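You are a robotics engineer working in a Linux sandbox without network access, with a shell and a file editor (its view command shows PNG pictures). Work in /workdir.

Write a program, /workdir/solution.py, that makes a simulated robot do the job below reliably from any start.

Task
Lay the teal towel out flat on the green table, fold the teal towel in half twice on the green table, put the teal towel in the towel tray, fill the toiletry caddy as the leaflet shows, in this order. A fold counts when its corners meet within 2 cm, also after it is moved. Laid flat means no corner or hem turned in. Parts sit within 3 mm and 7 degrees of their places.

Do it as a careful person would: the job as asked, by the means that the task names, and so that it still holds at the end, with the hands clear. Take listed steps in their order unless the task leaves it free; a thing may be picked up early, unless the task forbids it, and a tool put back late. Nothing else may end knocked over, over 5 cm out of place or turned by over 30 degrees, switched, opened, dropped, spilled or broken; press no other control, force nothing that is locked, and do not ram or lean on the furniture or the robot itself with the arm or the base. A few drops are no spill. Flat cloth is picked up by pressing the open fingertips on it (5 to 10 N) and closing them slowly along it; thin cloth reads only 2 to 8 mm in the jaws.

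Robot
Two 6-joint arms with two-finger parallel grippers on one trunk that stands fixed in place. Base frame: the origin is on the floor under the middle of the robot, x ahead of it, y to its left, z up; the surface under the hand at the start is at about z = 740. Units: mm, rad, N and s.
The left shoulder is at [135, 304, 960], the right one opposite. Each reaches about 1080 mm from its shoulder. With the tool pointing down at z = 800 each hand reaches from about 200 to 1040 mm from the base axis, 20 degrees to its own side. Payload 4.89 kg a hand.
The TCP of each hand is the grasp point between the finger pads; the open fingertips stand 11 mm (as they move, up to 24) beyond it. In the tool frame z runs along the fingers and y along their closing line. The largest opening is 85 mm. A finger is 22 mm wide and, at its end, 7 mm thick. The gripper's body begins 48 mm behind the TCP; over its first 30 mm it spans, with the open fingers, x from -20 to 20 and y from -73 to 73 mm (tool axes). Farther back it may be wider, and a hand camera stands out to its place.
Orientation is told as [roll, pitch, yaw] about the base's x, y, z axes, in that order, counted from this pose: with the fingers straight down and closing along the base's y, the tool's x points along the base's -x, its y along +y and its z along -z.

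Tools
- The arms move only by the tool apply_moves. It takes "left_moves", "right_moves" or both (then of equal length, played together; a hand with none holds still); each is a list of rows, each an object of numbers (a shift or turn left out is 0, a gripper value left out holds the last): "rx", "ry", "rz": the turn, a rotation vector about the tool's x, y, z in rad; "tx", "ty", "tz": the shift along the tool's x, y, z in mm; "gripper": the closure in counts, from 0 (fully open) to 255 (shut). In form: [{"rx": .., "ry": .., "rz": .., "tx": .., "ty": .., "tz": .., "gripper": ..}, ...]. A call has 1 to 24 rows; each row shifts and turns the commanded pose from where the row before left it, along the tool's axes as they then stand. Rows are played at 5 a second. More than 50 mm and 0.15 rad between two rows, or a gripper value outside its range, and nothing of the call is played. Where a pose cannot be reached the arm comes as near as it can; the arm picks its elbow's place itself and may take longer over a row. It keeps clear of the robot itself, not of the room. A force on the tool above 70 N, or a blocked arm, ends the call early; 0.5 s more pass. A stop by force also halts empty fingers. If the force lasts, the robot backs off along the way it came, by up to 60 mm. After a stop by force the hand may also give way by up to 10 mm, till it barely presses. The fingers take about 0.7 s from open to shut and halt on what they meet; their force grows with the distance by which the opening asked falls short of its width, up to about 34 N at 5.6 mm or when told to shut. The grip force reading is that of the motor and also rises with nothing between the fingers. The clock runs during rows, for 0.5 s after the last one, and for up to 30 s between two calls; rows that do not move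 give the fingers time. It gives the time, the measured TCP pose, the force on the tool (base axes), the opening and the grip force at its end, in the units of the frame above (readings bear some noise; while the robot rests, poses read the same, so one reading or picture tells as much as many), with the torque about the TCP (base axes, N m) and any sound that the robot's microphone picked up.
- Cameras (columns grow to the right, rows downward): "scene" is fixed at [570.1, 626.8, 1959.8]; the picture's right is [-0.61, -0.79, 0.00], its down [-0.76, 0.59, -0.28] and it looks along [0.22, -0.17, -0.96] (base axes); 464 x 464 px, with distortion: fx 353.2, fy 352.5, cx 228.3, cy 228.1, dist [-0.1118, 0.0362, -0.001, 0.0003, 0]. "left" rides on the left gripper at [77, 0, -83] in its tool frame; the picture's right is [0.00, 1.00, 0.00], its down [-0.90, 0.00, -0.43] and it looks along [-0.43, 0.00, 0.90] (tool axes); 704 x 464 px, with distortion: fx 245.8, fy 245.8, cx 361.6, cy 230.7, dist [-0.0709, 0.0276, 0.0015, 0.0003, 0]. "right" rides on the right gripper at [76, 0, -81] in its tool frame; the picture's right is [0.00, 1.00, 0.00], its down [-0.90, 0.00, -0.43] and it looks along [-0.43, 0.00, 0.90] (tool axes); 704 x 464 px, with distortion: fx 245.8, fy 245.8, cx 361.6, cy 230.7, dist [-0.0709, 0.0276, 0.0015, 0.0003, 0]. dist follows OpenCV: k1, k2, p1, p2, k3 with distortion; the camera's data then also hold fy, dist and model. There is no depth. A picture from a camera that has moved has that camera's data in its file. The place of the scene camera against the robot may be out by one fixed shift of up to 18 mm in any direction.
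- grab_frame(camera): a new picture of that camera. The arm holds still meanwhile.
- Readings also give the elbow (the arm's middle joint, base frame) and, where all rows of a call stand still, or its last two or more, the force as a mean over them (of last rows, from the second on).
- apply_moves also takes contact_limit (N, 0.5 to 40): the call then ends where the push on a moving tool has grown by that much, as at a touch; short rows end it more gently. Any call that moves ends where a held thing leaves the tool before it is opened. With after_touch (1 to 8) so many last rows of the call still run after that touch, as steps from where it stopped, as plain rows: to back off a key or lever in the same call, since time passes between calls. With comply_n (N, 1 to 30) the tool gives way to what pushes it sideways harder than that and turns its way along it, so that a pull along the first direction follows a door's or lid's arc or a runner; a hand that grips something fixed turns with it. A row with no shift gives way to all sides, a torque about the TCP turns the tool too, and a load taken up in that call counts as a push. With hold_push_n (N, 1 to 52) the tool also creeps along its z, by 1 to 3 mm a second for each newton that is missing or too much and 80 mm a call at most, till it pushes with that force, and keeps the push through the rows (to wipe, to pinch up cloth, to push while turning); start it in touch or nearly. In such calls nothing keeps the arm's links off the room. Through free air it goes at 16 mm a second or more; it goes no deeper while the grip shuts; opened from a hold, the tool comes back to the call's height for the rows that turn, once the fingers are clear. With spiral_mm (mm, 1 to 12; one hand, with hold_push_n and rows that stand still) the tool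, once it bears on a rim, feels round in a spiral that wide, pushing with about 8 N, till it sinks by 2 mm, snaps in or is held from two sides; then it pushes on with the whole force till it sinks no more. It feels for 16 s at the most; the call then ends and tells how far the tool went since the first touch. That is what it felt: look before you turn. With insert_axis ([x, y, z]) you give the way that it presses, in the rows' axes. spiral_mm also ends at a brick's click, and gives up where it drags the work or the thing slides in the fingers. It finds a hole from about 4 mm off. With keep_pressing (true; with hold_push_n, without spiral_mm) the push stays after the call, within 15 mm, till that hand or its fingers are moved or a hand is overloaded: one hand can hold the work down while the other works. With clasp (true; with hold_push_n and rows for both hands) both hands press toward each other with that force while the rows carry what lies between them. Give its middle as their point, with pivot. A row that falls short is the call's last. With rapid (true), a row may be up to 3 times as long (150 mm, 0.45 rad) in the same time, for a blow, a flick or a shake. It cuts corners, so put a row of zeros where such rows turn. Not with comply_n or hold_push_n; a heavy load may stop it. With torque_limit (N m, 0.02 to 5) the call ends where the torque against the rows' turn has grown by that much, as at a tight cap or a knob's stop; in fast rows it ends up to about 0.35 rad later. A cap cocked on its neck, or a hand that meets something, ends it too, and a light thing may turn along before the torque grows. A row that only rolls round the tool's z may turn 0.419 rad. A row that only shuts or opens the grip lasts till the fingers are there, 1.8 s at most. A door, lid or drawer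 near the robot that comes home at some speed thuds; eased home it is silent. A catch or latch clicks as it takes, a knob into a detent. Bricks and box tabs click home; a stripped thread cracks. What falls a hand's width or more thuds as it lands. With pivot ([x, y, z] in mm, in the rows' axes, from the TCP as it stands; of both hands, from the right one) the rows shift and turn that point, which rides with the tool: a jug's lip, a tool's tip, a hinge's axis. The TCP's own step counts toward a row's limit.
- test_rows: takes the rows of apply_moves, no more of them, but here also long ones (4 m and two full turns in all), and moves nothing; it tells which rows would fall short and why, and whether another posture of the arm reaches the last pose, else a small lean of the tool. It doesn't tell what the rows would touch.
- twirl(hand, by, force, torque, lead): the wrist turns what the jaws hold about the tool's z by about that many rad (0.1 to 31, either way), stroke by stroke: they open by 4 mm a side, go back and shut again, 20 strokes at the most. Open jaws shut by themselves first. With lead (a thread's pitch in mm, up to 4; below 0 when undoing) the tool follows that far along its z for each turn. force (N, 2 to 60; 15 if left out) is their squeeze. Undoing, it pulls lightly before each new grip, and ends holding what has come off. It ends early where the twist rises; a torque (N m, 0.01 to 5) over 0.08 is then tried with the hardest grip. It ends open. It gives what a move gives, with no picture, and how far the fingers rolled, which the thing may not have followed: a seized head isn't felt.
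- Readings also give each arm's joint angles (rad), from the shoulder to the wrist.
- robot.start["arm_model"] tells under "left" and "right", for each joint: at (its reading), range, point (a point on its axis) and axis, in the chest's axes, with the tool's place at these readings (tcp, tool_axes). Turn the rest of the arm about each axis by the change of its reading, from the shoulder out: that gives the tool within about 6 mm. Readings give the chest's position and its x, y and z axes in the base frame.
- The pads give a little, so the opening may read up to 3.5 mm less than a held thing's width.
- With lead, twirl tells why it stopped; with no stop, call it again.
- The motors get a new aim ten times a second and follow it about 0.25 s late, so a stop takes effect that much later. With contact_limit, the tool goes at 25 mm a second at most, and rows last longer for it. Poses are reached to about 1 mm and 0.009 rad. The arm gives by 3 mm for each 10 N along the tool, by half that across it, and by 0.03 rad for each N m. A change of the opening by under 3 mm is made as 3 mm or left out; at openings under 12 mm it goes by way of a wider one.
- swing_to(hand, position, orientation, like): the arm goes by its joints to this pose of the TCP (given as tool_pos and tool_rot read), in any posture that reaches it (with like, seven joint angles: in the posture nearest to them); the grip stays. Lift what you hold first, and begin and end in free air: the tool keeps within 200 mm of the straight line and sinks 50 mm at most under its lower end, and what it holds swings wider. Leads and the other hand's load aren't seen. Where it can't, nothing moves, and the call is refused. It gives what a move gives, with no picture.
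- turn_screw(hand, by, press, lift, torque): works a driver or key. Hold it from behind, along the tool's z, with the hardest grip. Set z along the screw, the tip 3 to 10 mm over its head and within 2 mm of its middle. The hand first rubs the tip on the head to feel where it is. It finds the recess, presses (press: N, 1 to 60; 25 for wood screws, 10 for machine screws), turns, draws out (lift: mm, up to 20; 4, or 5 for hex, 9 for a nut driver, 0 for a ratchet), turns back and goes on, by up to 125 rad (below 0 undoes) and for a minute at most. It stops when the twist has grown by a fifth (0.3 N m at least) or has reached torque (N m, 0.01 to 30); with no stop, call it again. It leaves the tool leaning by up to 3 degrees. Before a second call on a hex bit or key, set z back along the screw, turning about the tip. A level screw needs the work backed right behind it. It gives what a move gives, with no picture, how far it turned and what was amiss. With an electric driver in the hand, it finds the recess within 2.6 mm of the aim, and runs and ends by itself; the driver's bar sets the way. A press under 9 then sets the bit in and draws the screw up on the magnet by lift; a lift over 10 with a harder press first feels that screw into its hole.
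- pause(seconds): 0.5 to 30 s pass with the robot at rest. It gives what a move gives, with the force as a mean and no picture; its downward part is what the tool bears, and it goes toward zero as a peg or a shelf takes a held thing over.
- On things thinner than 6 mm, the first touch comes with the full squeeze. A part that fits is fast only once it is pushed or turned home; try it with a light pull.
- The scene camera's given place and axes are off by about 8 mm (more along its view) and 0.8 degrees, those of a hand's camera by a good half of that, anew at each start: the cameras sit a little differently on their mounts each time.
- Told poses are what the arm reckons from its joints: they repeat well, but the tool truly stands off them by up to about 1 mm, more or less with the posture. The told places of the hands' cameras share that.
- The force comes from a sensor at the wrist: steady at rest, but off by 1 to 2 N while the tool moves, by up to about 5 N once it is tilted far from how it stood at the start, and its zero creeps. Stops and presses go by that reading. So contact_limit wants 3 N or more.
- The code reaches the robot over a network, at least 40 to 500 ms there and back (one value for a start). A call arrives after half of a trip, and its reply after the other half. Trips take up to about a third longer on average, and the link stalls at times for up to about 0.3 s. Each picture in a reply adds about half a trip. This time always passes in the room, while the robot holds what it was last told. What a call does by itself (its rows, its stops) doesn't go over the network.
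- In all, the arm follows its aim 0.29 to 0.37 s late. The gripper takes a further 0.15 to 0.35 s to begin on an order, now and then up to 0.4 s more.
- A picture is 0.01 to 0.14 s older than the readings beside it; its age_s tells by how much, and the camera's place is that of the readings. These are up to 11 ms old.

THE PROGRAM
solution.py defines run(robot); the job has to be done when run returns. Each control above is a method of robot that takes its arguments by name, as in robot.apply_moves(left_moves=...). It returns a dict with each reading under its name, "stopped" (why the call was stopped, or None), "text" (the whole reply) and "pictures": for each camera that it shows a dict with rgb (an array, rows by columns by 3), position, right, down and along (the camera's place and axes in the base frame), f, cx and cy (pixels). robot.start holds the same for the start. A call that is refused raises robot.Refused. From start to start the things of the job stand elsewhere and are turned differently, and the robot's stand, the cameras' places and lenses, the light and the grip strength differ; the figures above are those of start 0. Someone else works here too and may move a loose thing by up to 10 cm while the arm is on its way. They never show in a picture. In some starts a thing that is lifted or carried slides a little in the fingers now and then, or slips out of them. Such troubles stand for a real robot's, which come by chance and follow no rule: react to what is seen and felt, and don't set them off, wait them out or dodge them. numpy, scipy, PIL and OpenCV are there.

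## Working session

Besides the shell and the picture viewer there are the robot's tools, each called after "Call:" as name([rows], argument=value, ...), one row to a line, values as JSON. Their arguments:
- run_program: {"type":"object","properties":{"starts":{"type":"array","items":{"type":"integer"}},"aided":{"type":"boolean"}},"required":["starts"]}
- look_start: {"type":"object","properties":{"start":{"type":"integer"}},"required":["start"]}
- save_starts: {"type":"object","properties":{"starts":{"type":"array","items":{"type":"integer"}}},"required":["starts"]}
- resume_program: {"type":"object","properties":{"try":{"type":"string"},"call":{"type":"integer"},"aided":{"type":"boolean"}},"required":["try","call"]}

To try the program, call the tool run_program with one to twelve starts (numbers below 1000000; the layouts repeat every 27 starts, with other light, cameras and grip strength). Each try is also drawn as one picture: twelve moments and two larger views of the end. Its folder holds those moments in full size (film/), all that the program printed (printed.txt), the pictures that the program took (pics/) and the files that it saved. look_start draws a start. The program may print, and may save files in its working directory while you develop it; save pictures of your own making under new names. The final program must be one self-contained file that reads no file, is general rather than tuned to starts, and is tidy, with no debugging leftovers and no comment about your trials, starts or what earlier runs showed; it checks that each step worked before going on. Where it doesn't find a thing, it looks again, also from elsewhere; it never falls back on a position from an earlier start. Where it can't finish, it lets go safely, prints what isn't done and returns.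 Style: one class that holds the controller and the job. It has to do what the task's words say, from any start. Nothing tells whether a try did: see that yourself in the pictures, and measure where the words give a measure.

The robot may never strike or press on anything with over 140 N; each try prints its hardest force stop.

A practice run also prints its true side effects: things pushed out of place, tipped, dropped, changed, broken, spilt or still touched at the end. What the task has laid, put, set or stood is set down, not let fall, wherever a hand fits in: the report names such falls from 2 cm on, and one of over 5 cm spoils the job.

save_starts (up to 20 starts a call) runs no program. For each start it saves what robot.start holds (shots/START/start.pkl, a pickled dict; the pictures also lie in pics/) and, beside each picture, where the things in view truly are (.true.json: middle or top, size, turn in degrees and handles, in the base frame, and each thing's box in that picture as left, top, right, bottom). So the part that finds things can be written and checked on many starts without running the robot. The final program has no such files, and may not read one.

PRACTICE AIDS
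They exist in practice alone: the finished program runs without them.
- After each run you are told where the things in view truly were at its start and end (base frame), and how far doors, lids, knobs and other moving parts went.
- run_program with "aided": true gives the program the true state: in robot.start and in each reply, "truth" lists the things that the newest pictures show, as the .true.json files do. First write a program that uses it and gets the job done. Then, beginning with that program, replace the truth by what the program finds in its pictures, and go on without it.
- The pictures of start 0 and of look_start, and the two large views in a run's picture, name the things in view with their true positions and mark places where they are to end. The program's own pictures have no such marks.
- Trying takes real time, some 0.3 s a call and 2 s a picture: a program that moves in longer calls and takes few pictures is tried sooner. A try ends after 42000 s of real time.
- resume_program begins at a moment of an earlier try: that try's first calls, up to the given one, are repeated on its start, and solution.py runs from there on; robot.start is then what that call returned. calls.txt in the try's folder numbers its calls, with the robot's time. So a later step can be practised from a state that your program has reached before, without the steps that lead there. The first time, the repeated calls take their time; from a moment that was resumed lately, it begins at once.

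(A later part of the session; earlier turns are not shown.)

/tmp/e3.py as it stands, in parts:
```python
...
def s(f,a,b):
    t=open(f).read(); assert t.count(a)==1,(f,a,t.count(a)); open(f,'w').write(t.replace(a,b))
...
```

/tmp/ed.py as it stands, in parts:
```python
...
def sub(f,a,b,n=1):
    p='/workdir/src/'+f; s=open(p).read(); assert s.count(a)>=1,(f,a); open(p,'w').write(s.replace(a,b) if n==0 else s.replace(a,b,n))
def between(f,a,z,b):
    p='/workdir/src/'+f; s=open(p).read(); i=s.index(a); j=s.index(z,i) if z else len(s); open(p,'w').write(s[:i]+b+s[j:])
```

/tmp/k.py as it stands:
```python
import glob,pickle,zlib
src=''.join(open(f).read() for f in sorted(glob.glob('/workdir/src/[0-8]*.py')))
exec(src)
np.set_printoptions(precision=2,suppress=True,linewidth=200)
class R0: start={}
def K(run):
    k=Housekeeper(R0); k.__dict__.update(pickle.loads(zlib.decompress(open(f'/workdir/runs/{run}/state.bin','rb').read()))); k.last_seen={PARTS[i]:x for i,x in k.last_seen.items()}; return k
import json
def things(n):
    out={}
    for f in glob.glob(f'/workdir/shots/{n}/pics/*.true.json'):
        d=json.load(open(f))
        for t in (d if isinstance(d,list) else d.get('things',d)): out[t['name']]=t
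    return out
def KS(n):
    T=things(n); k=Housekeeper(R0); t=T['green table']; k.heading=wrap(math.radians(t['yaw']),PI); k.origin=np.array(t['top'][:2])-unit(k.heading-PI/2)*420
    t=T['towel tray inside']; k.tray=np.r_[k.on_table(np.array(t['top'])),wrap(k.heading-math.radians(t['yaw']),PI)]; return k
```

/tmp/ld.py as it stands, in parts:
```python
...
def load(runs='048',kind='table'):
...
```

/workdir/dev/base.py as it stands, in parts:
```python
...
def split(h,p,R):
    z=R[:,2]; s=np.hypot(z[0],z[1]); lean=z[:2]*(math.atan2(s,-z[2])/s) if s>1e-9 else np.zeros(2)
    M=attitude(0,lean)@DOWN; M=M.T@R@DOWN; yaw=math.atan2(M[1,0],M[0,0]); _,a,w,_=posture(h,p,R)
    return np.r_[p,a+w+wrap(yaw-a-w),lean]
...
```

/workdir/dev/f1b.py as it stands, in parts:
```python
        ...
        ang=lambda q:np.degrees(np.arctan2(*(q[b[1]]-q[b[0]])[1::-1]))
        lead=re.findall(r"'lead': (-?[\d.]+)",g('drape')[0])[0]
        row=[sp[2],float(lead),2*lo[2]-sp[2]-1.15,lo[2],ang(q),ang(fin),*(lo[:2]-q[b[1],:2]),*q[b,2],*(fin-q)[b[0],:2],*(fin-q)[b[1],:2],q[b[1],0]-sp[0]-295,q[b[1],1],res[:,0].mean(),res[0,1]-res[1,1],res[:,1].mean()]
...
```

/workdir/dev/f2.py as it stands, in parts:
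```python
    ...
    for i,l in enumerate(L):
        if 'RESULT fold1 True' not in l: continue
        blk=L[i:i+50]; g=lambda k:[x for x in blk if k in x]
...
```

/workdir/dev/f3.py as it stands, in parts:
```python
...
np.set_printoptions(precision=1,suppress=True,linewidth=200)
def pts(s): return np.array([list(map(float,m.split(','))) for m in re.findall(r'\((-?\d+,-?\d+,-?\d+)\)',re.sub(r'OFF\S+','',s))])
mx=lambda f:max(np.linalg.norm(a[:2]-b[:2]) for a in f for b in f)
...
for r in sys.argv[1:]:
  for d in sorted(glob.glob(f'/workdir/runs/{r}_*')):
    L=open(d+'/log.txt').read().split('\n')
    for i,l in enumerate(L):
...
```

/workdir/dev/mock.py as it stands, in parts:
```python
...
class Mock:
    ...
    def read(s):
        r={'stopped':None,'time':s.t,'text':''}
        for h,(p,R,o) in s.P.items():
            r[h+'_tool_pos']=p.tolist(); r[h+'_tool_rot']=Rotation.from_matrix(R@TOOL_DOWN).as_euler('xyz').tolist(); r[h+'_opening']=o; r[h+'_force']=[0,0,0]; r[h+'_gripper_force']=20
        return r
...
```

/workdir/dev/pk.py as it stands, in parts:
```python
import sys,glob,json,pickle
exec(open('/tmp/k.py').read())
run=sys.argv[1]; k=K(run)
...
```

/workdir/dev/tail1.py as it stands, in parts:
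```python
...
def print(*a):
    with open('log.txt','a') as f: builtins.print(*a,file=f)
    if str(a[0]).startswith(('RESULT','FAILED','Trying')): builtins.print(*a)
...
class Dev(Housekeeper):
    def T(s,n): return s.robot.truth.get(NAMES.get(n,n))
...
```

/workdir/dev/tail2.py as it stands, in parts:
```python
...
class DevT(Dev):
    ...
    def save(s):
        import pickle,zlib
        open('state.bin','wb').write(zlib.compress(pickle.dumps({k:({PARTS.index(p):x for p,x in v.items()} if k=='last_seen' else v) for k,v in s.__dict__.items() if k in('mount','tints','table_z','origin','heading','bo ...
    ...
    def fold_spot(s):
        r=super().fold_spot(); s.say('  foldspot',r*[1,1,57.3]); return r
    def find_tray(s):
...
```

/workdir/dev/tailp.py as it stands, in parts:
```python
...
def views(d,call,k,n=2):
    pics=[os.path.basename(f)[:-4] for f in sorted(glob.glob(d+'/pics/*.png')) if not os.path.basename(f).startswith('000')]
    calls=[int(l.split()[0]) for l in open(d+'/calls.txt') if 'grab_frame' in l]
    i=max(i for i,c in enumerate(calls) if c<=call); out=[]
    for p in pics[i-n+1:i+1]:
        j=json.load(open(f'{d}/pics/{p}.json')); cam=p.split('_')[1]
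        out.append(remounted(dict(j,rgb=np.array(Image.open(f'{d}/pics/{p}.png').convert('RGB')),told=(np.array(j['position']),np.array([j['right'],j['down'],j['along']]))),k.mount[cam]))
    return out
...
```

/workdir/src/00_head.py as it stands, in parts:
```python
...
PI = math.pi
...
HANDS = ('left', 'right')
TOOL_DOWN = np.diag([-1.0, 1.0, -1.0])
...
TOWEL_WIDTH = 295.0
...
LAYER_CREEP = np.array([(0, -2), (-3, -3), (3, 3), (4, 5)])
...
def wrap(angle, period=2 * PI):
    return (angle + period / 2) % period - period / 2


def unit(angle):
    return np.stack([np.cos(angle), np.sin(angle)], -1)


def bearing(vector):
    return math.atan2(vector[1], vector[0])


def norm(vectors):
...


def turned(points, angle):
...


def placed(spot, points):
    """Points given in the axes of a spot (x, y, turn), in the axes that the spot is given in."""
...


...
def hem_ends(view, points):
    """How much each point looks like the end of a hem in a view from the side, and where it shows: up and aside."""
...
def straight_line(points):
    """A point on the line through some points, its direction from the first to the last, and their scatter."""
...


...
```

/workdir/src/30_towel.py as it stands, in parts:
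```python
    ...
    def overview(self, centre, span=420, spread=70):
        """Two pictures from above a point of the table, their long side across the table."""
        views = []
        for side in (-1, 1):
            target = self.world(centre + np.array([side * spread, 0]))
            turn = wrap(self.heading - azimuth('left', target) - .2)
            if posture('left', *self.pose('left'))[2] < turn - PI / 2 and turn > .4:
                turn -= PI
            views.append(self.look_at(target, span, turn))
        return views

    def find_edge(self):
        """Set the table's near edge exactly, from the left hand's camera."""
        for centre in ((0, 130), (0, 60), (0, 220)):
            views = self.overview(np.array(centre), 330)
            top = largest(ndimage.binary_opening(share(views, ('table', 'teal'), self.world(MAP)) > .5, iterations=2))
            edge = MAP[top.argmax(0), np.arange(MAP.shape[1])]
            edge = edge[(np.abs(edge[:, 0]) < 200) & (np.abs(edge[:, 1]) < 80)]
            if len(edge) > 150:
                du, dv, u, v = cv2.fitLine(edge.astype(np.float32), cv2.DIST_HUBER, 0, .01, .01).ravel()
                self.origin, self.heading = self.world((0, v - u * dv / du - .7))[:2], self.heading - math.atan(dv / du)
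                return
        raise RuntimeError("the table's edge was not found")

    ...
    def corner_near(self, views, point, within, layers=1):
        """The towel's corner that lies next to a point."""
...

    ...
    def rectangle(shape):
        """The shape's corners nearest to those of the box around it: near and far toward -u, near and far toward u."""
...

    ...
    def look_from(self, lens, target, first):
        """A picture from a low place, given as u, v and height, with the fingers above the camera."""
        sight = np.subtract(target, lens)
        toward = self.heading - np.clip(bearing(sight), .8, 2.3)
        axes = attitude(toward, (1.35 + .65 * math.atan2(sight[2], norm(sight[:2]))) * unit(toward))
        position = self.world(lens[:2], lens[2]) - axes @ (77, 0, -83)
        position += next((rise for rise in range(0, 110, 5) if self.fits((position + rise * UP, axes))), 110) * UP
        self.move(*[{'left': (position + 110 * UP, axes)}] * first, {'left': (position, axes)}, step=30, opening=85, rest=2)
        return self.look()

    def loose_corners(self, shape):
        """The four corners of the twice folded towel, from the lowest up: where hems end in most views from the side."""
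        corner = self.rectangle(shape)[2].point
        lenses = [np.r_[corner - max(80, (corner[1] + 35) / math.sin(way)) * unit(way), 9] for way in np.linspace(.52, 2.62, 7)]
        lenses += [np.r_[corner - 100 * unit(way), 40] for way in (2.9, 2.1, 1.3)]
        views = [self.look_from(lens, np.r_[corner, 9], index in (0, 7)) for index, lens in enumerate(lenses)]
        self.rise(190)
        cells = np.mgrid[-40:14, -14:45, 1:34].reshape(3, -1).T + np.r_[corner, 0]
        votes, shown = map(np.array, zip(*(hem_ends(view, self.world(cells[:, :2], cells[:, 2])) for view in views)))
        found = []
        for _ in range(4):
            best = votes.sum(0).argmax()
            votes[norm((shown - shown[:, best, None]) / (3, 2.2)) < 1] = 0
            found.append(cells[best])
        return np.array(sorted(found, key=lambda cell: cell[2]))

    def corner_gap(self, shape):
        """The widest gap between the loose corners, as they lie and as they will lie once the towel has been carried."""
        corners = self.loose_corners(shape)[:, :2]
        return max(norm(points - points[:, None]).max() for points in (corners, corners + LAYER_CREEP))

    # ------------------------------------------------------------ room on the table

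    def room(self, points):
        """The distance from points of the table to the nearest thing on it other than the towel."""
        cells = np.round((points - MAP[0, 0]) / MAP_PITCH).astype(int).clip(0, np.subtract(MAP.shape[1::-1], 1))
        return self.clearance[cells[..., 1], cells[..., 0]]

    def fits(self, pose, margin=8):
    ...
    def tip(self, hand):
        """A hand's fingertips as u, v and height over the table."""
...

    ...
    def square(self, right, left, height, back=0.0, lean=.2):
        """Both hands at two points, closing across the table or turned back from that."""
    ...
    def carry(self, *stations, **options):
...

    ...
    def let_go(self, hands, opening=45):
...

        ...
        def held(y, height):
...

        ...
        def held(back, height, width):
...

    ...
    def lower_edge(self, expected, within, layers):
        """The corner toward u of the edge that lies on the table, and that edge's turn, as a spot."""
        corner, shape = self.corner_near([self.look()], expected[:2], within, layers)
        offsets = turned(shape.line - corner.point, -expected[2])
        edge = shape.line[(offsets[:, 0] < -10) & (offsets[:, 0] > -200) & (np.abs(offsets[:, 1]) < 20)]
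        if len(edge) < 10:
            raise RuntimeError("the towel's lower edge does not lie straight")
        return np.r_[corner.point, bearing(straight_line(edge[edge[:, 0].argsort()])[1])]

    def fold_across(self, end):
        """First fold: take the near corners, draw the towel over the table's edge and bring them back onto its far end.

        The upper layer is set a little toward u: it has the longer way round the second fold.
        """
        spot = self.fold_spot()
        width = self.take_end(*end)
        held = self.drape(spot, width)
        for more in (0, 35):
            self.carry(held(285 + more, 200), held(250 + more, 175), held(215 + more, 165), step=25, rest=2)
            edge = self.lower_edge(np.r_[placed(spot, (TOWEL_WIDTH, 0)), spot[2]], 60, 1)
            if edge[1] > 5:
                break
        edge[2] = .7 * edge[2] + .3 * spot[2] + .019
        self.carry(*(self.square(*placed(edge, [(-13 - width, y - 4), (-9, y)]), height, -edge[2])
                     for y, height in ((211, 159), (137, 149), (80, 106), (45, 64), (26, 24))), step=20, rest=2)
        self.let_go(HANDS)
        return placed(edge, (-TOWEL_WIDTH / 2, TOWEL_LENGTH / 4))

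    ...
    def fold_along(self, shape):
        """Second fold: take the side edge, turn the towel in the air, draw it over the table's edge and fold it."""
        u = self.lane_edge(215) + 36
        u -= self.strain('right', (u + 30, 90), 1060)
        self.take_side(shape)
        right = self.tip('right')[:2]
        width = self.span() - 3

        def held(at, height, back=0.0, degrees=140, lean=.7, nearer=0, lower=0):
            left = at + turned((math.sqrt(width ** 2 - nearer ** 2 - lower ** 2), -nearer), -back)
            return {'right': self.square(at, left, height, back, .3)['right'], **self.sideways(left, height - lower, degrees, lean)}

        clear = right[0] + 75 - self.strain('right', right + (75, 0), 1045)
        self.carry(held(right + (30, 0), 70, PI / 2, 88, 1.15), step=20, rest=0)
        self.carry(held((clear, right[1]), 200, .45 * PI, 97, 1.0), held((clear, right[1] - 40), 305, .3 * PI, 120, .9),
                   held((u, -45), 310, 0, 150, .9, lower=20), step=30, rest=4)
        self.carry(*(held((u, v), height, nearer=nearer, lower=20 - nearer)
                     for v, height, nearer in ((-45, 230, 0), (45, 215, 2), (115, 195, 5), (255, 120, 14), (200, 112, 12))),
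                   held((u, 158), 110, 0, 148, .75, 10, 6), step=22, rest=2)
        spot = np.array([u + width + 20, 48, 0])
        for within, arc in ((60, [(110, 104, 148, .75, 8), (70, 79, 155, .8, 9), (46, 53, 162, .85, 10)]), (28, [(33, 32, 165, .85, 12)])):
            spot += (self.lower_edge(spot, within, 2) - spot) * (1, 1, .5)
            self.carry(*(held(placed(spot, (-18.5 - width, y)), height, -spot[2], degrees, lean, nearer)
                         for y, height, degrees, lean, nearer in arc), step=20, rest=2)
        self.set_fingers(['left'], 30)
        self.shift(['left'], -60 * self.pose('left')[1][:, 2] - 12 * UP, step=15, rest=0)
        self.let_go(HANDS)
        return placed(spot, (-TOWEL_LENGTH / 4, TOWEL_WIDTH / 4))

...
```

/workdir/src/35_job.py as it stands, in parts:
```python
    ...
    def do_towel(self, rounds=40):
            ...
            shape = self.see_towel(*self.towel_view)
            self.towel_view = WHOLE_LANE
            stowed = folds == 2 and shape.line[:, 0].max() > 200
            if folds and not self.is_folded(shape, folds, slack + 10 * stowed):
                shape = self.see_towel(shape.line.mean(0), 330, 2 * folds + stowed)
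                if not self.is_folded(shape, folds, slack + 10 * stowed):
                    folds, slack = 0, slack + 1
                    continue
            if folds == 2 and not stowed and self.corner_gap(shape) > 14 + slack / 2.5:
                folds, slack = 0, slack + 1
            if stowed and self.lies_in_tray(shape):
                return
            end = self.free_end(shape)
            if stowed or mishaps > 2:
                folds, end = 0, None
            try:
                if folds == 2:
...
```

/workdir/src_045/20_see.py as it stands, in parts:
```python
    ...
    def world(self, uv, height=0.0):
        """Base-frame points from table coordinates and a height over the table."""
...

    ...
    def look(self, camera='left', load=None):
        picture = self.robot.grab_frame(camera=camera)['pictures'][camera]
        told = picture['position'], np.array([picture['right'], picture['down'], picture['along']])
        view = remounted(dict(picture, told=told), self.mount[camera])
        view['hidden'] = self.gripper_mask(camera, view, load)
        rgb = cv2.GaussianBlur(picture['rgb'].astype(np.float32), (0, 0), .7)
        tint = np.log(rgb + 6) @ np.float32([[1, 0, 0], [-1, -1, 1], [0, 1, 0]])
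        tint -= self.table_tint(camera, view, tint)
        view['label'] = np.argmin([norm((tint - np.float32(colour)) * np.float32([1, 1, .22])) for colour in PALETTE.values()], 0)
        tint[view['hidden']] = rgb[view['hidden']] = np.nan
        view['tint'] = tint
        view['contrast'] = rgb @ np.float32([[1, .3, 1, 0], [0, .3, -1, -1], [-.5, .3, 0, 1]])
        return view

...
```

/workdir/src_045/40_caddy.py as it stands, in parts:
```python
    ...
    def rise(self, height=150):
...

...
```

View /tmp/a.png

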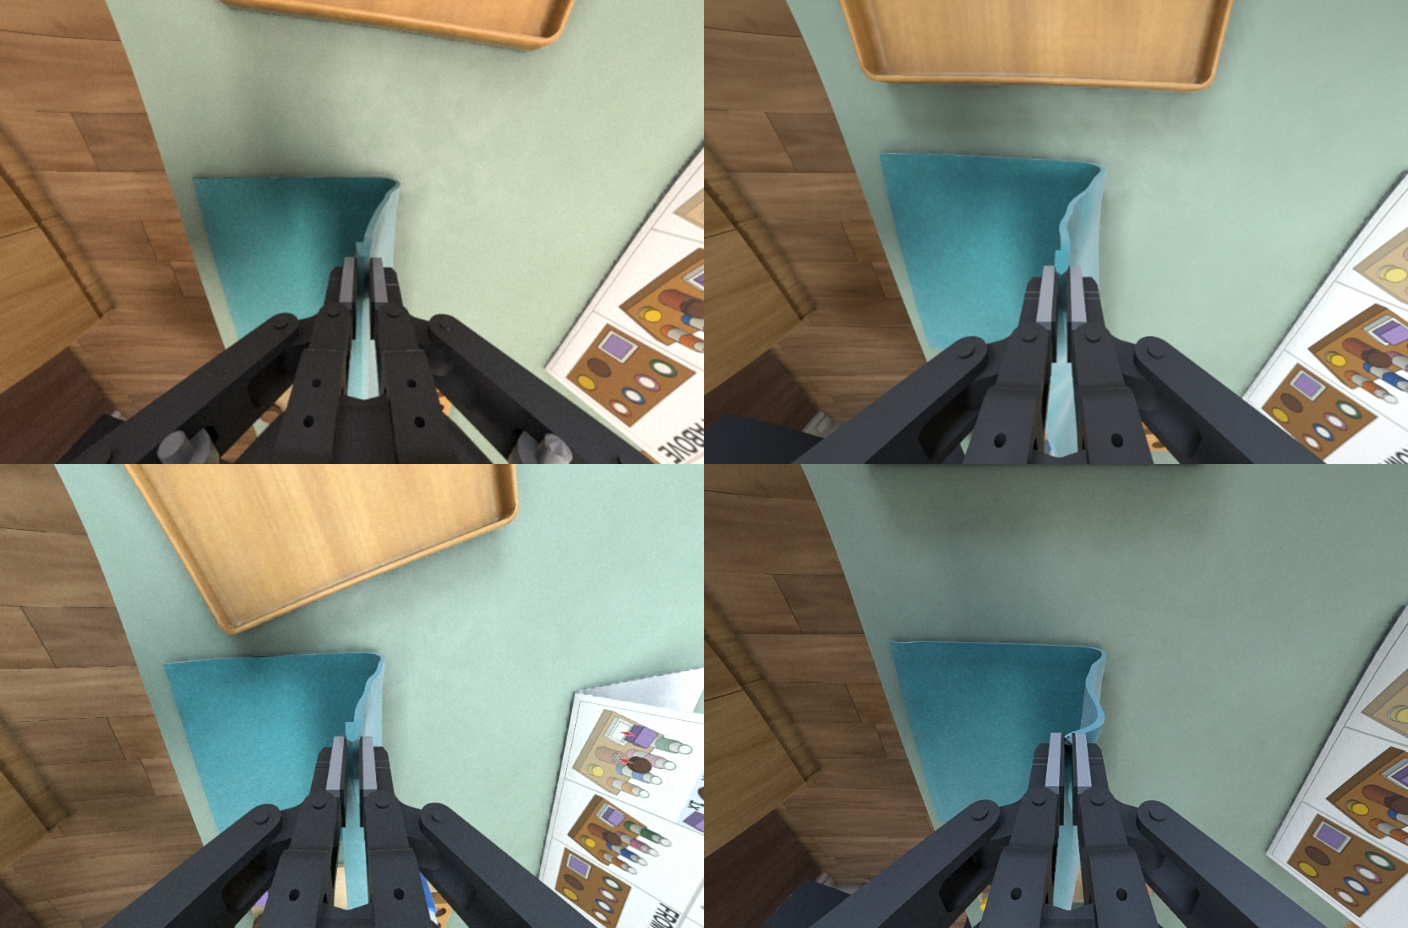

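```bash
cd /workdir; cat > /tmp/le.py <<'E'
exec(open('/tmp/k.py').read())
import re,sys,os
def pts(s): return [np.array(list(map(float,m.split(',')))) for m in re.findall(r'\((-?\d+,-?\d+,-?\d+)\)',s)]
class RP:
    def __init__(s,f): s.f=f
    def grab_frame(s,camera):
        j=json.load(open(s.f)); j={a:(np.array(b) if isinstance(b,list) else b) for a,b in j.items()}; j['rgb']=cv2.imread(s.f[:-4]+'png')[...,::-1].copy(); return {'pictures':{camera:j}}
def view_of(k,f,hand='left',opening=5):
    k.robot=RP(f); j=json.load(open(f)); A=np.array([j['right'],j['down'],j['along']])
    M=np.array([[0,1,0],[-.903,0,-.43],[-.43,0,.903]]); R=Rotation.from_matrix(A.T@M)
    k.reading={hand+'_tool_rot':R.as_matrix()@TOOL_DOWN,hand+'_tool_pos':np.array(j['position'])-R.as_matrix()@(77,0,-83),hand+'_opening':opening}
    k.reading[hand+'_tool_rot']=Rotation.from_matrix(k.reading[hand+'_tool_rot']).as_euler('xyz')
    return k.look(hand)
def folds(runs):
  for r in runs:
    for d in sorted(glob.glob(f'/workdir/runs/{r}_*')):
        if not os.path.exists(d+'/state.bin'): continue
        L=open(d+'/log.txt').read().split('\n'); k=K(d.split('/')[-1])
        J={f:json.load(open(f)) for f in sorted(glob.glob(d+'/pics/*_left.json'))}
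        for i,l in enumerate(L):
            if 'foldspot' not in l: continue
            blk=L[i:i+26]; g=lambda key:[x for x in blk if key in x]
            if not g('RESULT fold1') or g('Trying') and blk.index(g('Trying')[0])<blk.index(g('RESULT fold1')[0]): continue
            blk=blk[:blk.index(g('RESULT fold1')[0])+1]
            fl=lambda x:np.array(list(map(float,x.split('[')[1].split(']')[0].split())))
            c=pts(g(' carry')[-2]); tip=c[1]
            want=k.world(tip[:2]+(76,0),tip[2]+107)
            n=int(g('NEAR')[-1].split()[0][1:]); calls=[x.split()[-1] for x in open(d+'/calls.txt') if x[0].isdigit()]
            cand=[f for f in J if norm(J[f]['position']-want)<25]
            allp=sorted(glob.glob(d+'/pics/*.png')); idx=sum(x=='grab_frame' for x in calls[:n])
            if not cand: continue
            f=min(cand,key=lambda f:abs(allp.index(f[:-4]+'png')-idx-2))
            q=np.array(pts(g('NEAR')[-1])); b=sorted(np.argsort(q[:,2])[:2],key=lambda j:q[j,0]); t=sorted(np.argsort(q[:,2])[2:],key=lambda j:q[j,0])
            e=np.array(pts(g(' carry')[-1]))
            yield dict(name=d.split('/')[-1].replace('start',''),k=k,f=f,spot=fl(l),used=fl(g(' lower ')[-1]),low=q[b],held=q[t],tips=np.array(c[:2]),endtips=e[:2],end=e[2:][t],fin=np.array(pts(g('letgo')[0]))[t],finlow=np.array(pts(g('letgo')[0]))[b],
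                lead=float(re.findall(r"'lead': (-?[\d.]+)",g('drape')[0])[0]))
E
cat > /tmp/le2.py <<'E'
exec(open('/tmp/le.py').read())
rows=[]
for d in folds(['045','048']):
    k=d['k']; v=view_of(k,d['f']); low=d['low']
    corner,shape=k.corner_near([v],low[1,:2],30,1)
    off=shape.line-corner.point
    def fit(e):
        du,dv,u,vv=cv2.fitLine(e.astype(np.float32),cv2.DIST_WELSCH,1.0,.01,.01).ravel(); return math.degrees(wrap(math.atan2(dv,du),PI/2))
    hem=shape.line[(off[:,0]<-10)&(off[:,0]>-200)&(abs(off[:,1])<25)]
    side=shape.line[(off[:,1]>10)&(off[:,1]<150)&(abs(off[:,0])<25)]
    true=math.degrees(bearing(low[1]-low[0]))
    old=math.degrees(bearing(straight_line(hem[hem[:,0].argsort()])[1]))
    A=math.radians(true)
    rel=lambda P,B: turned((P-B)[:,:2],-A)
    end=rel(d['end'],d['finlow']); fin=rel(d['fin'],d['finlow']); held=rel(d['held'],low); tips=rel(d['endtips'],low)
    row=[true,old-true,fit(hem)-true,fit(side)-true,*(corner.point-low[1,:2]),d['lead'],*held[:,0],held[0,1]-held[1,1],*tips.ravel(),*end[:,0],*fin.ravel()]
    rows.append(row); print('%-7s'%d['name'],'true%5.1f old%5.1f hem%5.1f side%5.1f err%3.0f%3.0f lead%4.0f | held du%4.0f%4.0f skew%4.0f | tips%4.0f%3.0f,%4.0f%3.0f end du%3.0f%3.0f | fin R%4.0f%4.0f L%4.0f%4.0f'%tuple(row))
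A=np.array(rows); np.set_printoptions(precision=1); print(A.mean(0)); print(A.std(0)); np.save('/tmp/f1.npy',A)
E
python3 /tmp/le2.py
```

```text
045_0   true -0.2 old -2.0 hem -0.2 side  0.0 err -1 -0 lead   0 | held du   0  -1 skew   4 | tips   9 21, -12 25 end du -0  4 | fin R   8  -6 L   4  -1
045_1   true  0.2 old -2.4 hem  0.5 side -0.1 err -0 -1 lead   1 | held du   1  -1 skew   1 | tips  14 22, -12 25 end du  3  5 | fin R   5  -2 L   1  -2
045_12  true  1.7 old -3.4 hem -0.5 side -0.7 err -2 -0 lead  11 | held du  -2  -7 skew  21 | tips  14 28, -13 25 end du  7  3 | fin R   5   5 L   0   1
045_14  true  1.0 old -2.9 hem -0.2 side -0.2 err -4 -0 lead  -4 | held du   5   2 skew   3 | tips  10 26, -17 26 end du  1 -1 | fin R  -4   2 L -10  -4
045_15  true  3.9 old -2.8 hem -0.3 side -0.4 err -2 -1 lead   8 | held du  -5 -10 skew  28 | tips  12 31, -14 25 end du  2 -0 | fin R   1  13 L  -5   0
045_16  true  0.8 old -2.8 hem -3.2 side  0.6 err -2 14 lead -19 | held du   9   1 skew -13 | tips  13 42, -12 40 end du  3 -2 | fin R   0  25 L  -5  26
045_16  true  3.5 old -0.5 hem -0.6 side -0.9 err -2 -2 lead  16 | held du  -8 -17 skew  35 | tips  15 27, -13 24 end du  7  2 | fin R   7  13 L  -1   2
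045_20  true  0.6 old -1.5 hem -0.4 side -1.1 err  0 -2 lead   9 | held du   3 -15 skew  13 | tips  15 19, -13 24 end du 10 -6 | fin R   6  -0 L   1  -3
045_22  true  1.7 old -2.8 hem  0.2 side -1.4 err -2 -1 lead  -7 | held du   4   5 skew   5 | tips  12 28, -14 26 end du  1  3 | fin R  -3   6 L  -7  -2
045_3   true -0.2 old -2.3 hem -0.3 side -1.0 err -3 -2 lead  -5 | held du   5   1 skew  -6 | tips  11 19, -14 24 end du -2 -2 | fin R   6  -6 L  -4  -9
045_4   true  2.7 old -0.9 hem  0.2 side -0.1 err -2 -2 lead -22 | held du  23  11 skew  -7 | tips  20 24, -12 26 end du  9  2 | fin R   2   3 L  -4   1
045_5   true  2.7 old -3.3 hem -0.1 side -0.3 err  1 -3 lead  -4 | held du   9  -1 skew   8 | tips  16 29, -11 23 end du  5 -2 | fin R  -1   5 L  -8   1
045_9   true  2.5 old  0.1 hem  0.1 side -0.8 err -1  0 lead  11 | held du  -2 -10 skew  25 | tips  15 26, -13 27 end du  7  2 | fin R   3   8 L   0   2
045_9   true -1.0 old -2.1 hem -0.6 side -0.6 err -0  0 lead   1 | held du   3   5 skew  -2 | tips  13 19, -12 26 end du  1  6 | fin R   6   7 L  -2  -2
048_0   true  0.6 old -2.8 hem -0.4 side -0.6 err -1 -0 lead   4 | held du   6   0 skew   9 | tips  13 25, -12 25 end du  7  2 | fin R   1  -2 L  -6  -5
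048_0   true  2.7 old -3.0 hem -0.4 side -0.8 err -2 -1 lead -15 | held du   8   0 skew   2 | tips   9 28,  -9 24 end du  4  3 | fin R   7   3 L   0   2
048_10  true  4.8 old -2.4 hem -0.0 side -1.0 err -1 -4 lead -15 | held du  11   1 skew   3 | tips  14 25, -10 23 end du  8 -1 | fin R  -2   4 L  -6   4
048_11  true  4.7 old -4.4 hem -0.1 side -1.8 err -1 -2 lead  -3 | held du   6   6 skew   6 | tips  11 24, -11 24 end du  4  4 | fin R  -3  -1 L  -7  -4
048_11  true  6.8 old -6.4 hem -0.3 side -1.0 err  2 -1 lead -26 | held du  23  12 skew  -8 | tips  13 19,  -7 25 end du 12  7 | fin R   2   1 L   1   8
048_14  true  0.4 old -2.9 hem -0.4 side -0.4 err -4 -2 lead   0 | held du   0   1 skew   4 | tips  10 23, -14 24 end du -1  0 | fin R  -5   1 L  -9  -6
048_16  true -0.6 old -2.0 hem  0.5 side -0.6 err -1 -2 lead   3 | held du  -1   0 skew  -0 | tips  12 18, -10 23 end du -1  4 | fin R   9  11 L   3  -1
048_2   true  1.0 old -3.0 hem  0.1 side -1.0 err -2  0 lead  -7 | held du   3   4 skew  -1 | tips  13 27, -12 25 end du  1  5 | fin R   4  -0 L  -0  -1
048_21  true -0.4 old  0.3 hem  0.4 side -1.4 err -2 -2 lead -28 | held du  14  11 skew -31 | tips  14 12, -14 24 end du  1 -0 | fin R  -1  -4 L  -9   4
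048_21  true  0.4 old -0.3 hem -0.4 side -0.5 err  0 -4 lead  -5 | held du   2  -4 skew  -4 | tips  16 14, -10 21 end du  6  2 | fin R   7   1 L   2  10
048_22  true  2.5 old -3.5 hem  0.2 side -1.1 err -2 -1 lead -31 | held du  31  15 skew -19 | tips  14 28, -10 25 end du 18  6 | fin R   0   9 L  -5   6
048_4   true  0.8 old -2.1 hem  0.2 side  0.3 err  0 -2 lead   5 | held du   2  -1 skew  11 | tips  12 25, -10 25 end du  5  5 | fin R   6  -4 L   1  -2
048_5   true -1.6 old -1.0 hem  0.6 side -0.7 err -2  0 lead   7 | held du   5   1 skew   0 | tips  14 16, -12 25 end du  7  4 | fin R   7 -14 L   4  -4
048_5   true  0.0 old  0.5 hem  0.3 side  0.0 err  1  1 lead  16 | held du  -6  -8 skew  17 | tips  17 16,  -9 26 end du  6  8 | fin R  11  -2 L   6   1
048_7   true  2.5 old  0.3 hem  0.3 side -0.9 err -4 -2 lead -11 | held du   9   1 skew   2 | tips  12 16, -14 25 end du  3 -1 | fin R   8  -3 L  -5   3
048_9   true  3.7 old  0.4 hem  0.2 side -0.3 err  1 -0 lead  11 | held du  -6 -12 skew  30 | tips  12 21,  -9 26 end du  6  7 | fin R   8   6 L   3   2
[  1.6  -2.1  -0.2  -0.6  -1.2  -0.7  -3.3   5.1  -0.3   4.5  13.2  23.3 -11.8  25.2   4.7   2.3   3.4   2.6  -2.2   1. ]
[ 1.9  1.5  0.7  0.5  1.5  3.  12.7  8.7  7.5 13.9  2.3  5.9  2.   3.   4.3  3.2  4.3  7.2  4.4  6.2]
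```

```bash
cd /workdir; cat > /tmp/rg.py <<'E'
import numpy as np,itertools
np.set_printoptions(precision=2,suppress=True,linewidth=200)
A=np.load('/tmp/f1.npy'); A=np.delete(A,5,0)
N='true old hem side eu ev lead hR hL skew tRu tRv tLu tLv eR eL fRu fRv fLu fLv'.split(); D=dict(zip(N,A.T))
D['far']=np.array([1,0,0,1,0,0,0,1,0,1,0,0,0, 1,1,0,1,1,1,0,0,0,0,1,1,0,0,1,0.])
D['lat']=(D['fRu']+D['fLu'])/2; D['tu']=(D['tRu']+D['tLu'])/2; D['h']=(D['hR']+D['hL'])/2; D['e']=(D['eR']+D['eL'])/2
D['fsk']=D['fRv']-D['fLv']; D['tsk']=D['tRv']-D['tLv']; D['fv']=(D['fRv']+D['fLv'])/2; D['tv']=(D['tRv']+D['tLv'])/2
def reg(y,xs):
    X=np.c_[[D[x] for x in xs]+[np.ones(len(A))]].T if False else np.array([D[x] for x in xs]+[np.ones(len(A))]).T
    b=np.linalg.lstsq(X,D[y],rcond=None)[0]; H=X@np.linalg.pinv(X); r=(D[y]-X@b)/(1-np.diag(H)); return r.std(),b
for y in ('lat','fLu','fRu','fsk','fv','fRv'):
    print(y,'mean %.1f sd %.1f'%(D[y].mean(),D[y].std()))
    F='true side lead h skew tu e tsk tv far'.split()
    for n in (1,2,3,4):
        R=sorted(((*reg(y,c),c) for c in itertools.combinations(F,n)),key=lambda r:r[0])[:2]
        for r in R: print('   %.2f'%r[0],r[2],r[1])
print(reg('lat',['tu','h','tsk','far']),reg('lat',['tu','lead','tsk','far']),reg('lat',['tu','h','fsk']))
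E
python3 /tmp/rg.py
```

```text
lat mean 0.7 sd 4.2
   4.04 ('lead',) [0.14 1.1 ]
   4.06 ('h',) [-0.23  1.23]
   3.65 ('h', 'tu') [-0.27  1.09  0.53]
   3.68 ('h', 'e') [-0.31  0.69 -1.09]
   3.05 ('h', 'e', 'tsk') [-0.33  0.73 -0.41 -2.04]
   3.07 ('h', 'e', 'tv') [-0.33  0.81 -0.72 15.58]
   3.04 ('side', 'h', 'e', 'tv') [ 1.77 -0.29  0.77 -0.73 16.97]
   3.06 ('side', 'h', 'e', 'tsk') [ 1.52 -0.29  0.69 -0.41 -0.95]
fLu mean -2.1 sd 4.4
   4.31 ('lead',) [ 0.15 -1.7 ]
   4.37 ('h',) [-0.23 -1.59]
   3.71 ('h', 'e') [-0.32  0.87 -4.55]
   3.80 ('h', 'tu') [-0.27  1.28 -2.42]
   3.13 ('h', 'e', 'tsk') [-0.34  0.91 -0.39 -5.45]
   3.15 ('h', 'e', 'tv') [-0.34  0.99 -0.68 11.26]
   3.11 ('side', 'h', 'e', 'tv') [ 1.78 -0.31  0.95 -0.69 12.65]
   3.12 ('side', 'h', 'e', 'tsk') [ 1.54 -0.31  0.88 -0.39 -4.35]
fRu mean 3.5 sd 4.3
   4.08 ('h',) [-0.23  4.06]
   4.12 ('lead',) [0.14 3.9 ]
   3.73 ('skew', 'tsk') [ 0.15 -0.56  1.61]
   3.75 ('h', 'tsk') [-0.25 -0.41  3.25]
   3.41 ('h', 'e', 'tsk') [-0.31  0.54 -0.43  1.37]
   3.41 ('h', 'e', 'tv') [-0.31  0.63 -0.76 19.9 ]
   3.36 ('true', 'skew', 'e', 'tv') [-0.83  0.18  0.58 -0.87 22.38]
   3.38 ('true', 'h', 'e', 'tv') [-0.5  -0.3   0.72 -0.63 17.27]
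fsk mean 1.8 sd 6.1
   5.22 ('tv',) [  1.35 -30.17]
   5.31 ('tsk',) [0.75 3.28]
   4.86 ('e', 'tv') [ -0.69   1.46 -30.34]
   4.89 ('h', 'tv') [ -0.24   1.32 -28.95]
   4.77 ('e', 'tv', 'far') [ -0.64   1.59  -3.   -32.42]
   4.86 ('lead', 'tu', 'tsk') [ 0.15 -0.73  0.7   4.13]
   4.85 ('side', 'lead', 'e', 'tv') [ -2.09   0.15  -0.56   1.39 -30.04]
   4.86 ('side', 'e', 'tv', 'far') [ -0.7   -0.63   1.6   -3.02 -33.06]
fv mean 1.0 sd 4.1
   3.79 ('true',) [ 1.14 -0.89]
   4.08 ('tsk',) [0.33 1.64]
   3.63 ('lead', 'skew') [-0.35  0.33 -1.64]
   3.64 ('true', 'far') [ 1.29 -2.5  -0.1 ]
   3.29 ('lead', 'skew', 'far') [-0.45  0.37 -3.52 -0.68]
   3.59 ('lead', 'skew', 'tu') [-0.32  0.31  0.6  -1.92]
   3.32 ('true', 'lead', 'skew', 'far') [-0.37 -0.54  0.45 -3.59 -0.71]
   3.33 ('side', 'lead', 'skew', 'far') [ 0.56 -0.46  0.38 -3.62 -0.31]
fRv mean 1.8 sd 6.0
   5.32 ('tsk',) [0.7  3.28]
   5.59 ('tv',) [  1.11 -24.36]
   5.25 ('tsk', 'far') [ 0.75 -3.01  4.62]
   5.33 ('tu', 'tsk') [0.47 0.72 2.96]
   5.14 ('true', 'tsk', 'far') [ 0.88  0.59 -3.61  3.11]
   5.17 ('true', 'tv', 'far') [  1.01   1.02  -4.34 -22.18]
   5.06 ('lead', 'skew', 'tsk', 'far') [-0.35  0.34  0.42 -3.9   1.65]
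   5.14 ('lead', 'skew', 'tv', 'far') [ -0.37   0.35   0.73  -4.56 -16.29]
(np.float64(3.5520216853455784), array([ 1.09, -0.31, -0.37,  0.77, -0.45])) (np.float64(3.664764994309627), array([ 0.94,  0.16, -0.35, -0.12, -0.2 ])) (np.float64(3.50595488023997), array([ 0.88, -0.32, -0.25,  1.25]))
```

```bash
cd /workdir; cat > /tmp/le3.py <<'E'
exec(open('/tmp/le.py').read())
ims=[]
for d in sorted(glob.glob('/workdir/runs/048_*')):
    L=open(d+'/log.txt').read().split('\n'); k=K(d.split('/')[-1])
    calls=[x.split()[-1] for x in open(d+'/calls.txt') if x[0].isdigit()]; allp=sorted(glob.glob(d+'/pics/*.png'))
    for i,l in enumerate(L):
        if 'side inset' not in l: continue
        blk=L[i:i+16]; out=''
        for j,x in enumerate(blk):
            if ' lower ' not in x: continue
            n=int(x.split()[0][1:]); idx=sum(c=='grab_frame' for c in calls[:n]); used=np.array(list(map(float,x.split('[')[1].split(']')[0].split())))
            f=allp[idx+len(allp)-sum(c=='grab_frame' for c in calls)-1][:-3]+'json'
            v=view_of(k,f,opening=9)
            try: corner,shape=k.corner_near([v],used[:2],30,2)
            except RuntimeError: out+=' none'; continue
            off=shape.line-corner.point
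            hem=shape.line[(off[:,0]<-10)&(off[:,0]>-200)&(abs(off[:,1])<20)]
            du,dv,u,vv=cv2.fitLine(hem.astype(np.float32),cv2.DIST_WELSCH,1.0,.01,.01).ravel()
            out+=' | d%s used %5.1f robust %5.1f len %d'%((corner.point-used[:2]).round(),used[2],math.degrees(math.atan(dv/du)),np.ptp(hem[:,0]))
            ims.append(v['rgb'][...,::-1])
        print(d.split('/')[-1],out)
cv2.imwrite('/tmp/a.png',np.vstack([np.hstack(ims[:2]),np.hstack(ims[4:6])]))
E
python3 /tmp/le3.py
```

```text
048_start0  | d[ 0. -0.] used   1.8 robust   1.9 len 189 | d[ 0. -0.] used  -8.9 robust  -9.1 len 115
048_start0  | d[-0. -0.] used  -0.1 robust  -0.2 len 188 | d[-0. -0.] used  -8.3 robust  -8.3 len 130
048_start10  | d[0. 0.] used  -6.0 robust  -4.4 len 154 | d[ 0. -0.] used  -8.5 robust  -7.2 len 143
048_start11  | d[-0. -0.] used  -6.6 robust  -5.2 len 150 | d[-0. -0.] used  -8.2 robust  -7.6 len 153
048_start11  | d[-0. -0.] used  -0.0 robust   0.0 len 186 | d[0. 0.] used  -8.6 robust  -8.7 len 121
048_start14  | d[-0. -0.] used  -5.2 robust  -3.3 len 166 | d[-0. -0.] used  -8.3 robust  -7.4 len 139
048_start16  | d[-0. -0.] used   1.0 robust   0.8 len 189 | d[ 0. -0.] used  -4.8 robust  -5.0 len 187
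048_start2  | d[0. 0.] used   0.5 robust   1.2 len 188 | d[-0. -0.] used  -5.5 robust  -5.8 len 187
048_start21  | d[1. 0.] used   2.1 robust   2.5 len 188 | d[0. 0.] used  -4.9 robust  -4.9 len 189
048_start21  | d[-0.  0.] used   3.9 robust   3.9 len 186 | d[-0. -0.] used  -4.7 robust  -5.1 len 187
048_start22  | d[0. 0.] used  -0.2 robust  -0.0 len 188 | d[-1.  0.] used  -6.0 robust  -5.6 len 169
048_start4  | d[ 0. -1.] used   0.7 robust   1.2 len 187 | d[ 1. -0.] used  -8.2 robust  -8.2 len 135
048_start5  | d[0. 0.] used  -4.3 robust  -2.3 len 178 | d[-0.  0.] used  -3.3 robust  -3.5 len 189
048_start5  | d[ 0. -0.] used   2.1 robust   2.5 len 187 | d[ 0. -0.] used  -2.4 robust  -2.4 len 187
048_start7  | d[1. 0.] used  -2.9 robust  -0.9 len 188 | d[1. 0.] used  -7.9 robust  -7.6 len 165
048_start9  | d[ 0. -0.] used   1.3 robust   2.4 len 188 | d[-0. -0.] used  -4.3 robust  -4.2 len 188
```

View /tmp/a.png

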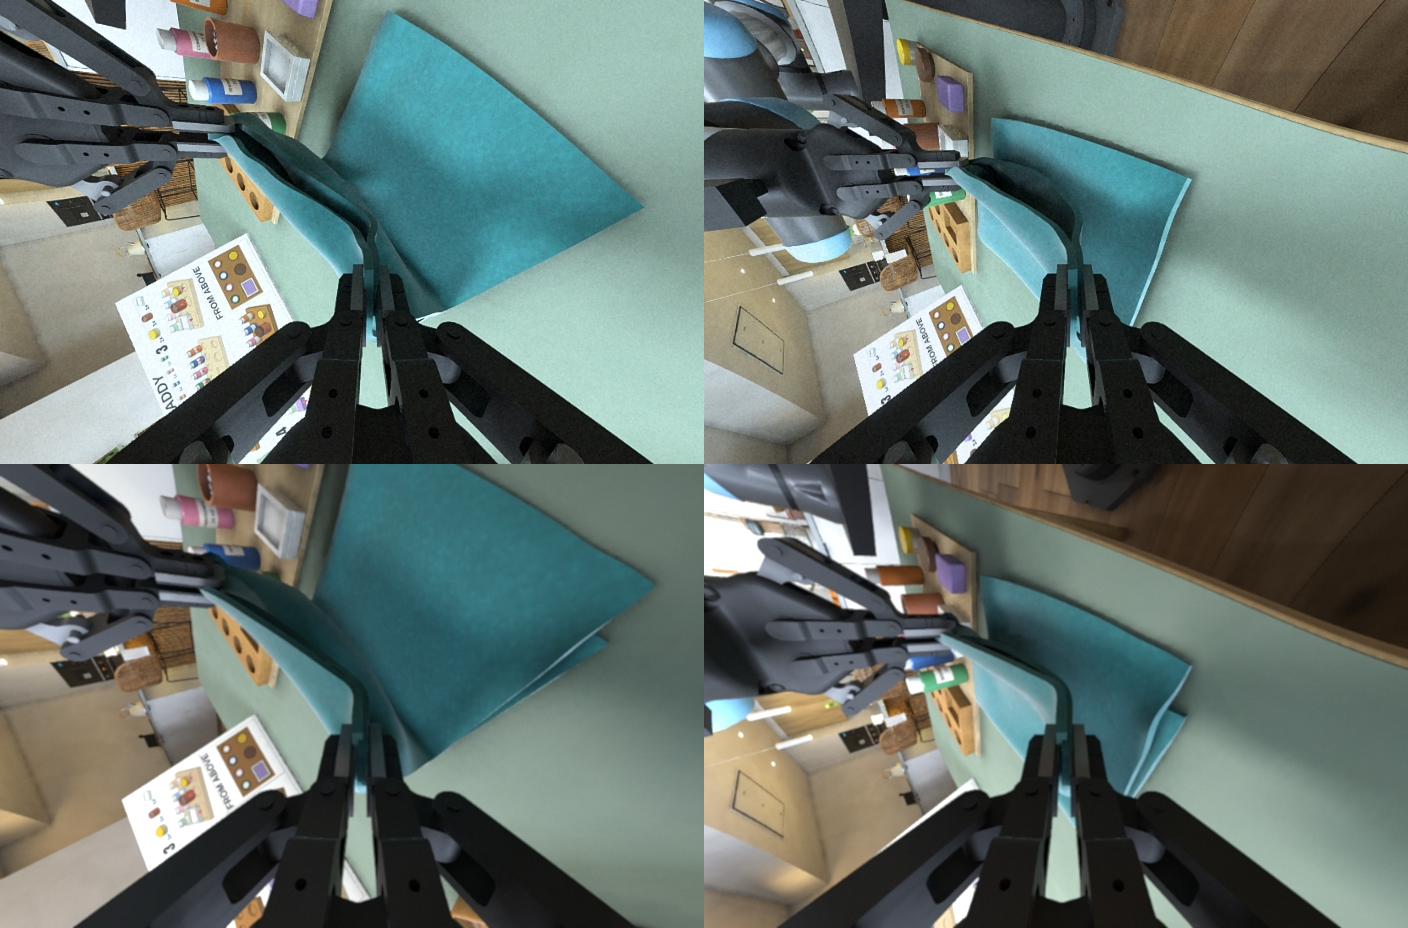

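```bash
cd /workdir; cp -r src src_048; python3 - <<'E'
exec(open('/tmp/ed.py').read())
f='30_towel.py'
sub(f,"""        return np.r_[corner.point, bearing(straight_line(edge[edge[:, 0].argsort()])[1])]
""","""        return np.r_[corner.point, wrap(bearing(cv2.fitLine(np.float32(edge), cv2.DIST_WELSCH, 1, .01, .01).ravel()), PI)]
""")
between(f,"        edge[2] = .7 * edge[2]","        self.let_go(HANDS)\n        return placed(edge","""        askew = turned((self.tip('left') + self.tip('right'))[:2] / 2 - edge[:2], -edge[2])[0] + TOWEL_WIDTH / 2
        x = .3 * askew - 5.5
        self.carry(*(self.square(*placed(edge, [(x - 4 - width, y - 3), (x, y)]), height, -edge[2])
                     for y, height in ((211, 159), (137, 149), (80, 106), (45, 64), (26, 24))), step=20, rest=2)
""")
sub(f,"(28, [(33, 32, 165, .85, 12)])","(28, [(31.5, 32, 165, .85, 12)])")
between(f,"    def loose_corners","    # ------------------------------------------------------------ room",'''    def loose_corners(self, shape):
        """The visible corners of the twice folded towel, from the lowest up: where hems end in most views from the side."""
        corner = self.rectangle(shape)[2].point
        lenses = [np.r_[corner - max(80, (corner[1] + 35) / math.sin(way)) * unit(way), 9] for way in np.linspace(.52, 2.62, 7)]
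        lenses += [np.r_[corner - 100 * unit(way), 40] for way in (2.9, 2.1, 1.3)]
        views = [self.look_from(lens, np.r_[corner, 9], index in (0, 7)) for index, lens in enumerate(lenses)]
        self.rise(190)
        cells = np.mgrid[-34:26, -14:40, 1:34].reshape(3, -1).T + np.r_[corner, 0]
        votes, shown = map(np.array, zip(*(hem_ends(view, self.world(cells[:, :2], cells[:, 2])) for view in views)))
        found = []
        while len(found) < 4 and votes.mean(0).max() > .6:
            best = votes.mean(0).argmax()
            votes[(norm((shown - shown[:, best, None]) / (3, 2.2)) < 1) | (norm(cells - cells[best]) < 4.6)] = 0
            found.append(cells[best])
        return np.array(sorted(found, key=lambda cell: cell[2]))

    def corner_gap(self, shape):
        """The widest gap between the loose corners, as they lie and as they will lie once the towel has been carried.

        A corner that lies too far under the others is not to be seen.
        """
        corners = self.loose_corners(shape)
        if len(corners) < 4:
            return math.inf
        now, later = (norm(points - points[:, None]).max() for points in (corners[:, :2], corners[:, :2] + LAYER_CREEP))
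        return max(now - 1, later)

''')
sub('35_job.py',"self.corner_gap(shape) > 14 + slack / 2.5","self.corner_gap(shape) > 16 + slack / 4")
E
cat > /tmp/d1.py <<'E'
exec(open('/tmp/ld.py').read())
D=load(sys.argv[1])
for d in D:
    k,C,Q,views=d['k'],d['C'],d['Q'],d['views']
    cells = np.mgrid[-34:26, -14:40, 1:34].reshape(3, -1).T + np.r_[C, 0]
    votes, shown = map(np.array, zip(*(hem_ends(view, k.world(cells[:, :2], cells[:, 2])) for view in views)))
    v0=votes.copy()
    found=[]
    for _ in range(5):
        s=votes.sum(0); best=s.argmax(); found.append(np.r_[cells[best]-np.r_[C,0],s[best]])
        votes[(norm((shown - shown[:, best, None]) / (3, 2.2)) < 1) | (norm(cells - cells[best]) < 4.6)] = 0
    print('%-11s'%d['name'],' '.join('(%d,%d,%d)%.1f%s'%(*np.round(f[:3]),f[3],'' if norm(Q-np.r_[C,0]-f[:3]).min()<3 else '*') for f in found),'| missed',[(q-np.r_[C,0]).round().tolist() for q in Q if norm(np.array(found)[:4,:3]+np.r_[C,0]-q).min()>3])
E
python3 /tmp/d1.py 048
```

```text
048_0@204   (-2,5,5)9.9 (0,2,14)9.9 (-5,3,20)9.7 (-8,5,17)4.5* (-15,4,17)4.4* | missed [[-6.0, 22.0, 3.0]]
048_0@328   (-1,-1,15)9.8 (-4,3,10)9.8 (-10,5,25)9.2 (-6,18,3)8.9 (-24,2,16)3.6* | missed []
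048_2@240   (-2,-3,16)10.0 (-2,1,23)9.8 (-2,1,9)9.0 (8,15,6)8.7 (-13,2,10)5.1* | missed []
048_4@224   (-2,-2,16)9.9 (1,2,6)9.8 (-4,3,22)9.6 (0,14,2)8.2 (-9,3,10)6.0* | missed []
048_5@180   (14,2,9)9.3 (-2,0,13)9.2 (10,0,22)8.8 (-11,4,9)4.4* (11,7,12)3.2* | missed [[31.0, 20.0, 7.0]]
048_5@316   (4,5,7)9.9 (0,-1,18)9.4 (3,2,12)9.3 (3,10,25)8.7 (-4,0,14)3.3* | missed []
048_7@181   (1,0,6)9.9 (0,2,15)9.8 (-5,3,23)9.7 (3,18,3)5.9 (-3,10,19)5.2* | missed []
048_9@162   (3,7,8)9.8 (-2,-2,13)9.2 (-11,7,3)9.0 (-5,14,24)8.8 (-20,2,17)4.3* | missed []
048_10@235  (4,-2,4)9.8 (3,-1,9)9.7 (-11,-6,12)8.6 (16,21,4)7.3 (4,25,5)4.7* | missed []
048_11@173  (-1,8,13)9.6 (-7,1,4)9.5 (-12,4,19)9.1 (-4,22,5)5.6 (-6,12,10)4.6* | missed []
048_11@319  (-17,3,23)9.5 (-2,1,11)9.4 (-15,-2,6)8.8 (-15,3,16)5.3* (-14,3,7)4.5* | missed [[-23.0, 13.0, 3.0]]
048_14@280  (-17,8,11)8.7 (-12,6,6)8.4 (2,32,6)7.6 (-23,2,15)7.3 (-9,32,4)4.8* | missed []
048_16@162  (1,10,5)9.8 (-2,4,10)9.6 (-1,-1,15)9.5 (-3,13,26)9.4 (0,24,22)5.2* | missed []
048_21@164  (4,1,18)8.5 (-1,0,10)8.3 (23,24,3)7.7 (9,8,5)6.7 (7,28,3)4.1* | missed []
048_21@336  (1,6,5)9.5 (-4,14,24)8.9 (-3,1,12)8.4 (-10,12,3)6.8 (-3,6,9)4.7* | missed []
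048_22@165  (-4,-1,3)9.4 (-16,-2,22)9.4 (-1,-2,9)8.4 (-14,-1,13)4.3* (0,10,7)4.1* | missed [[-11.0, 16.0, 3.0]]
```

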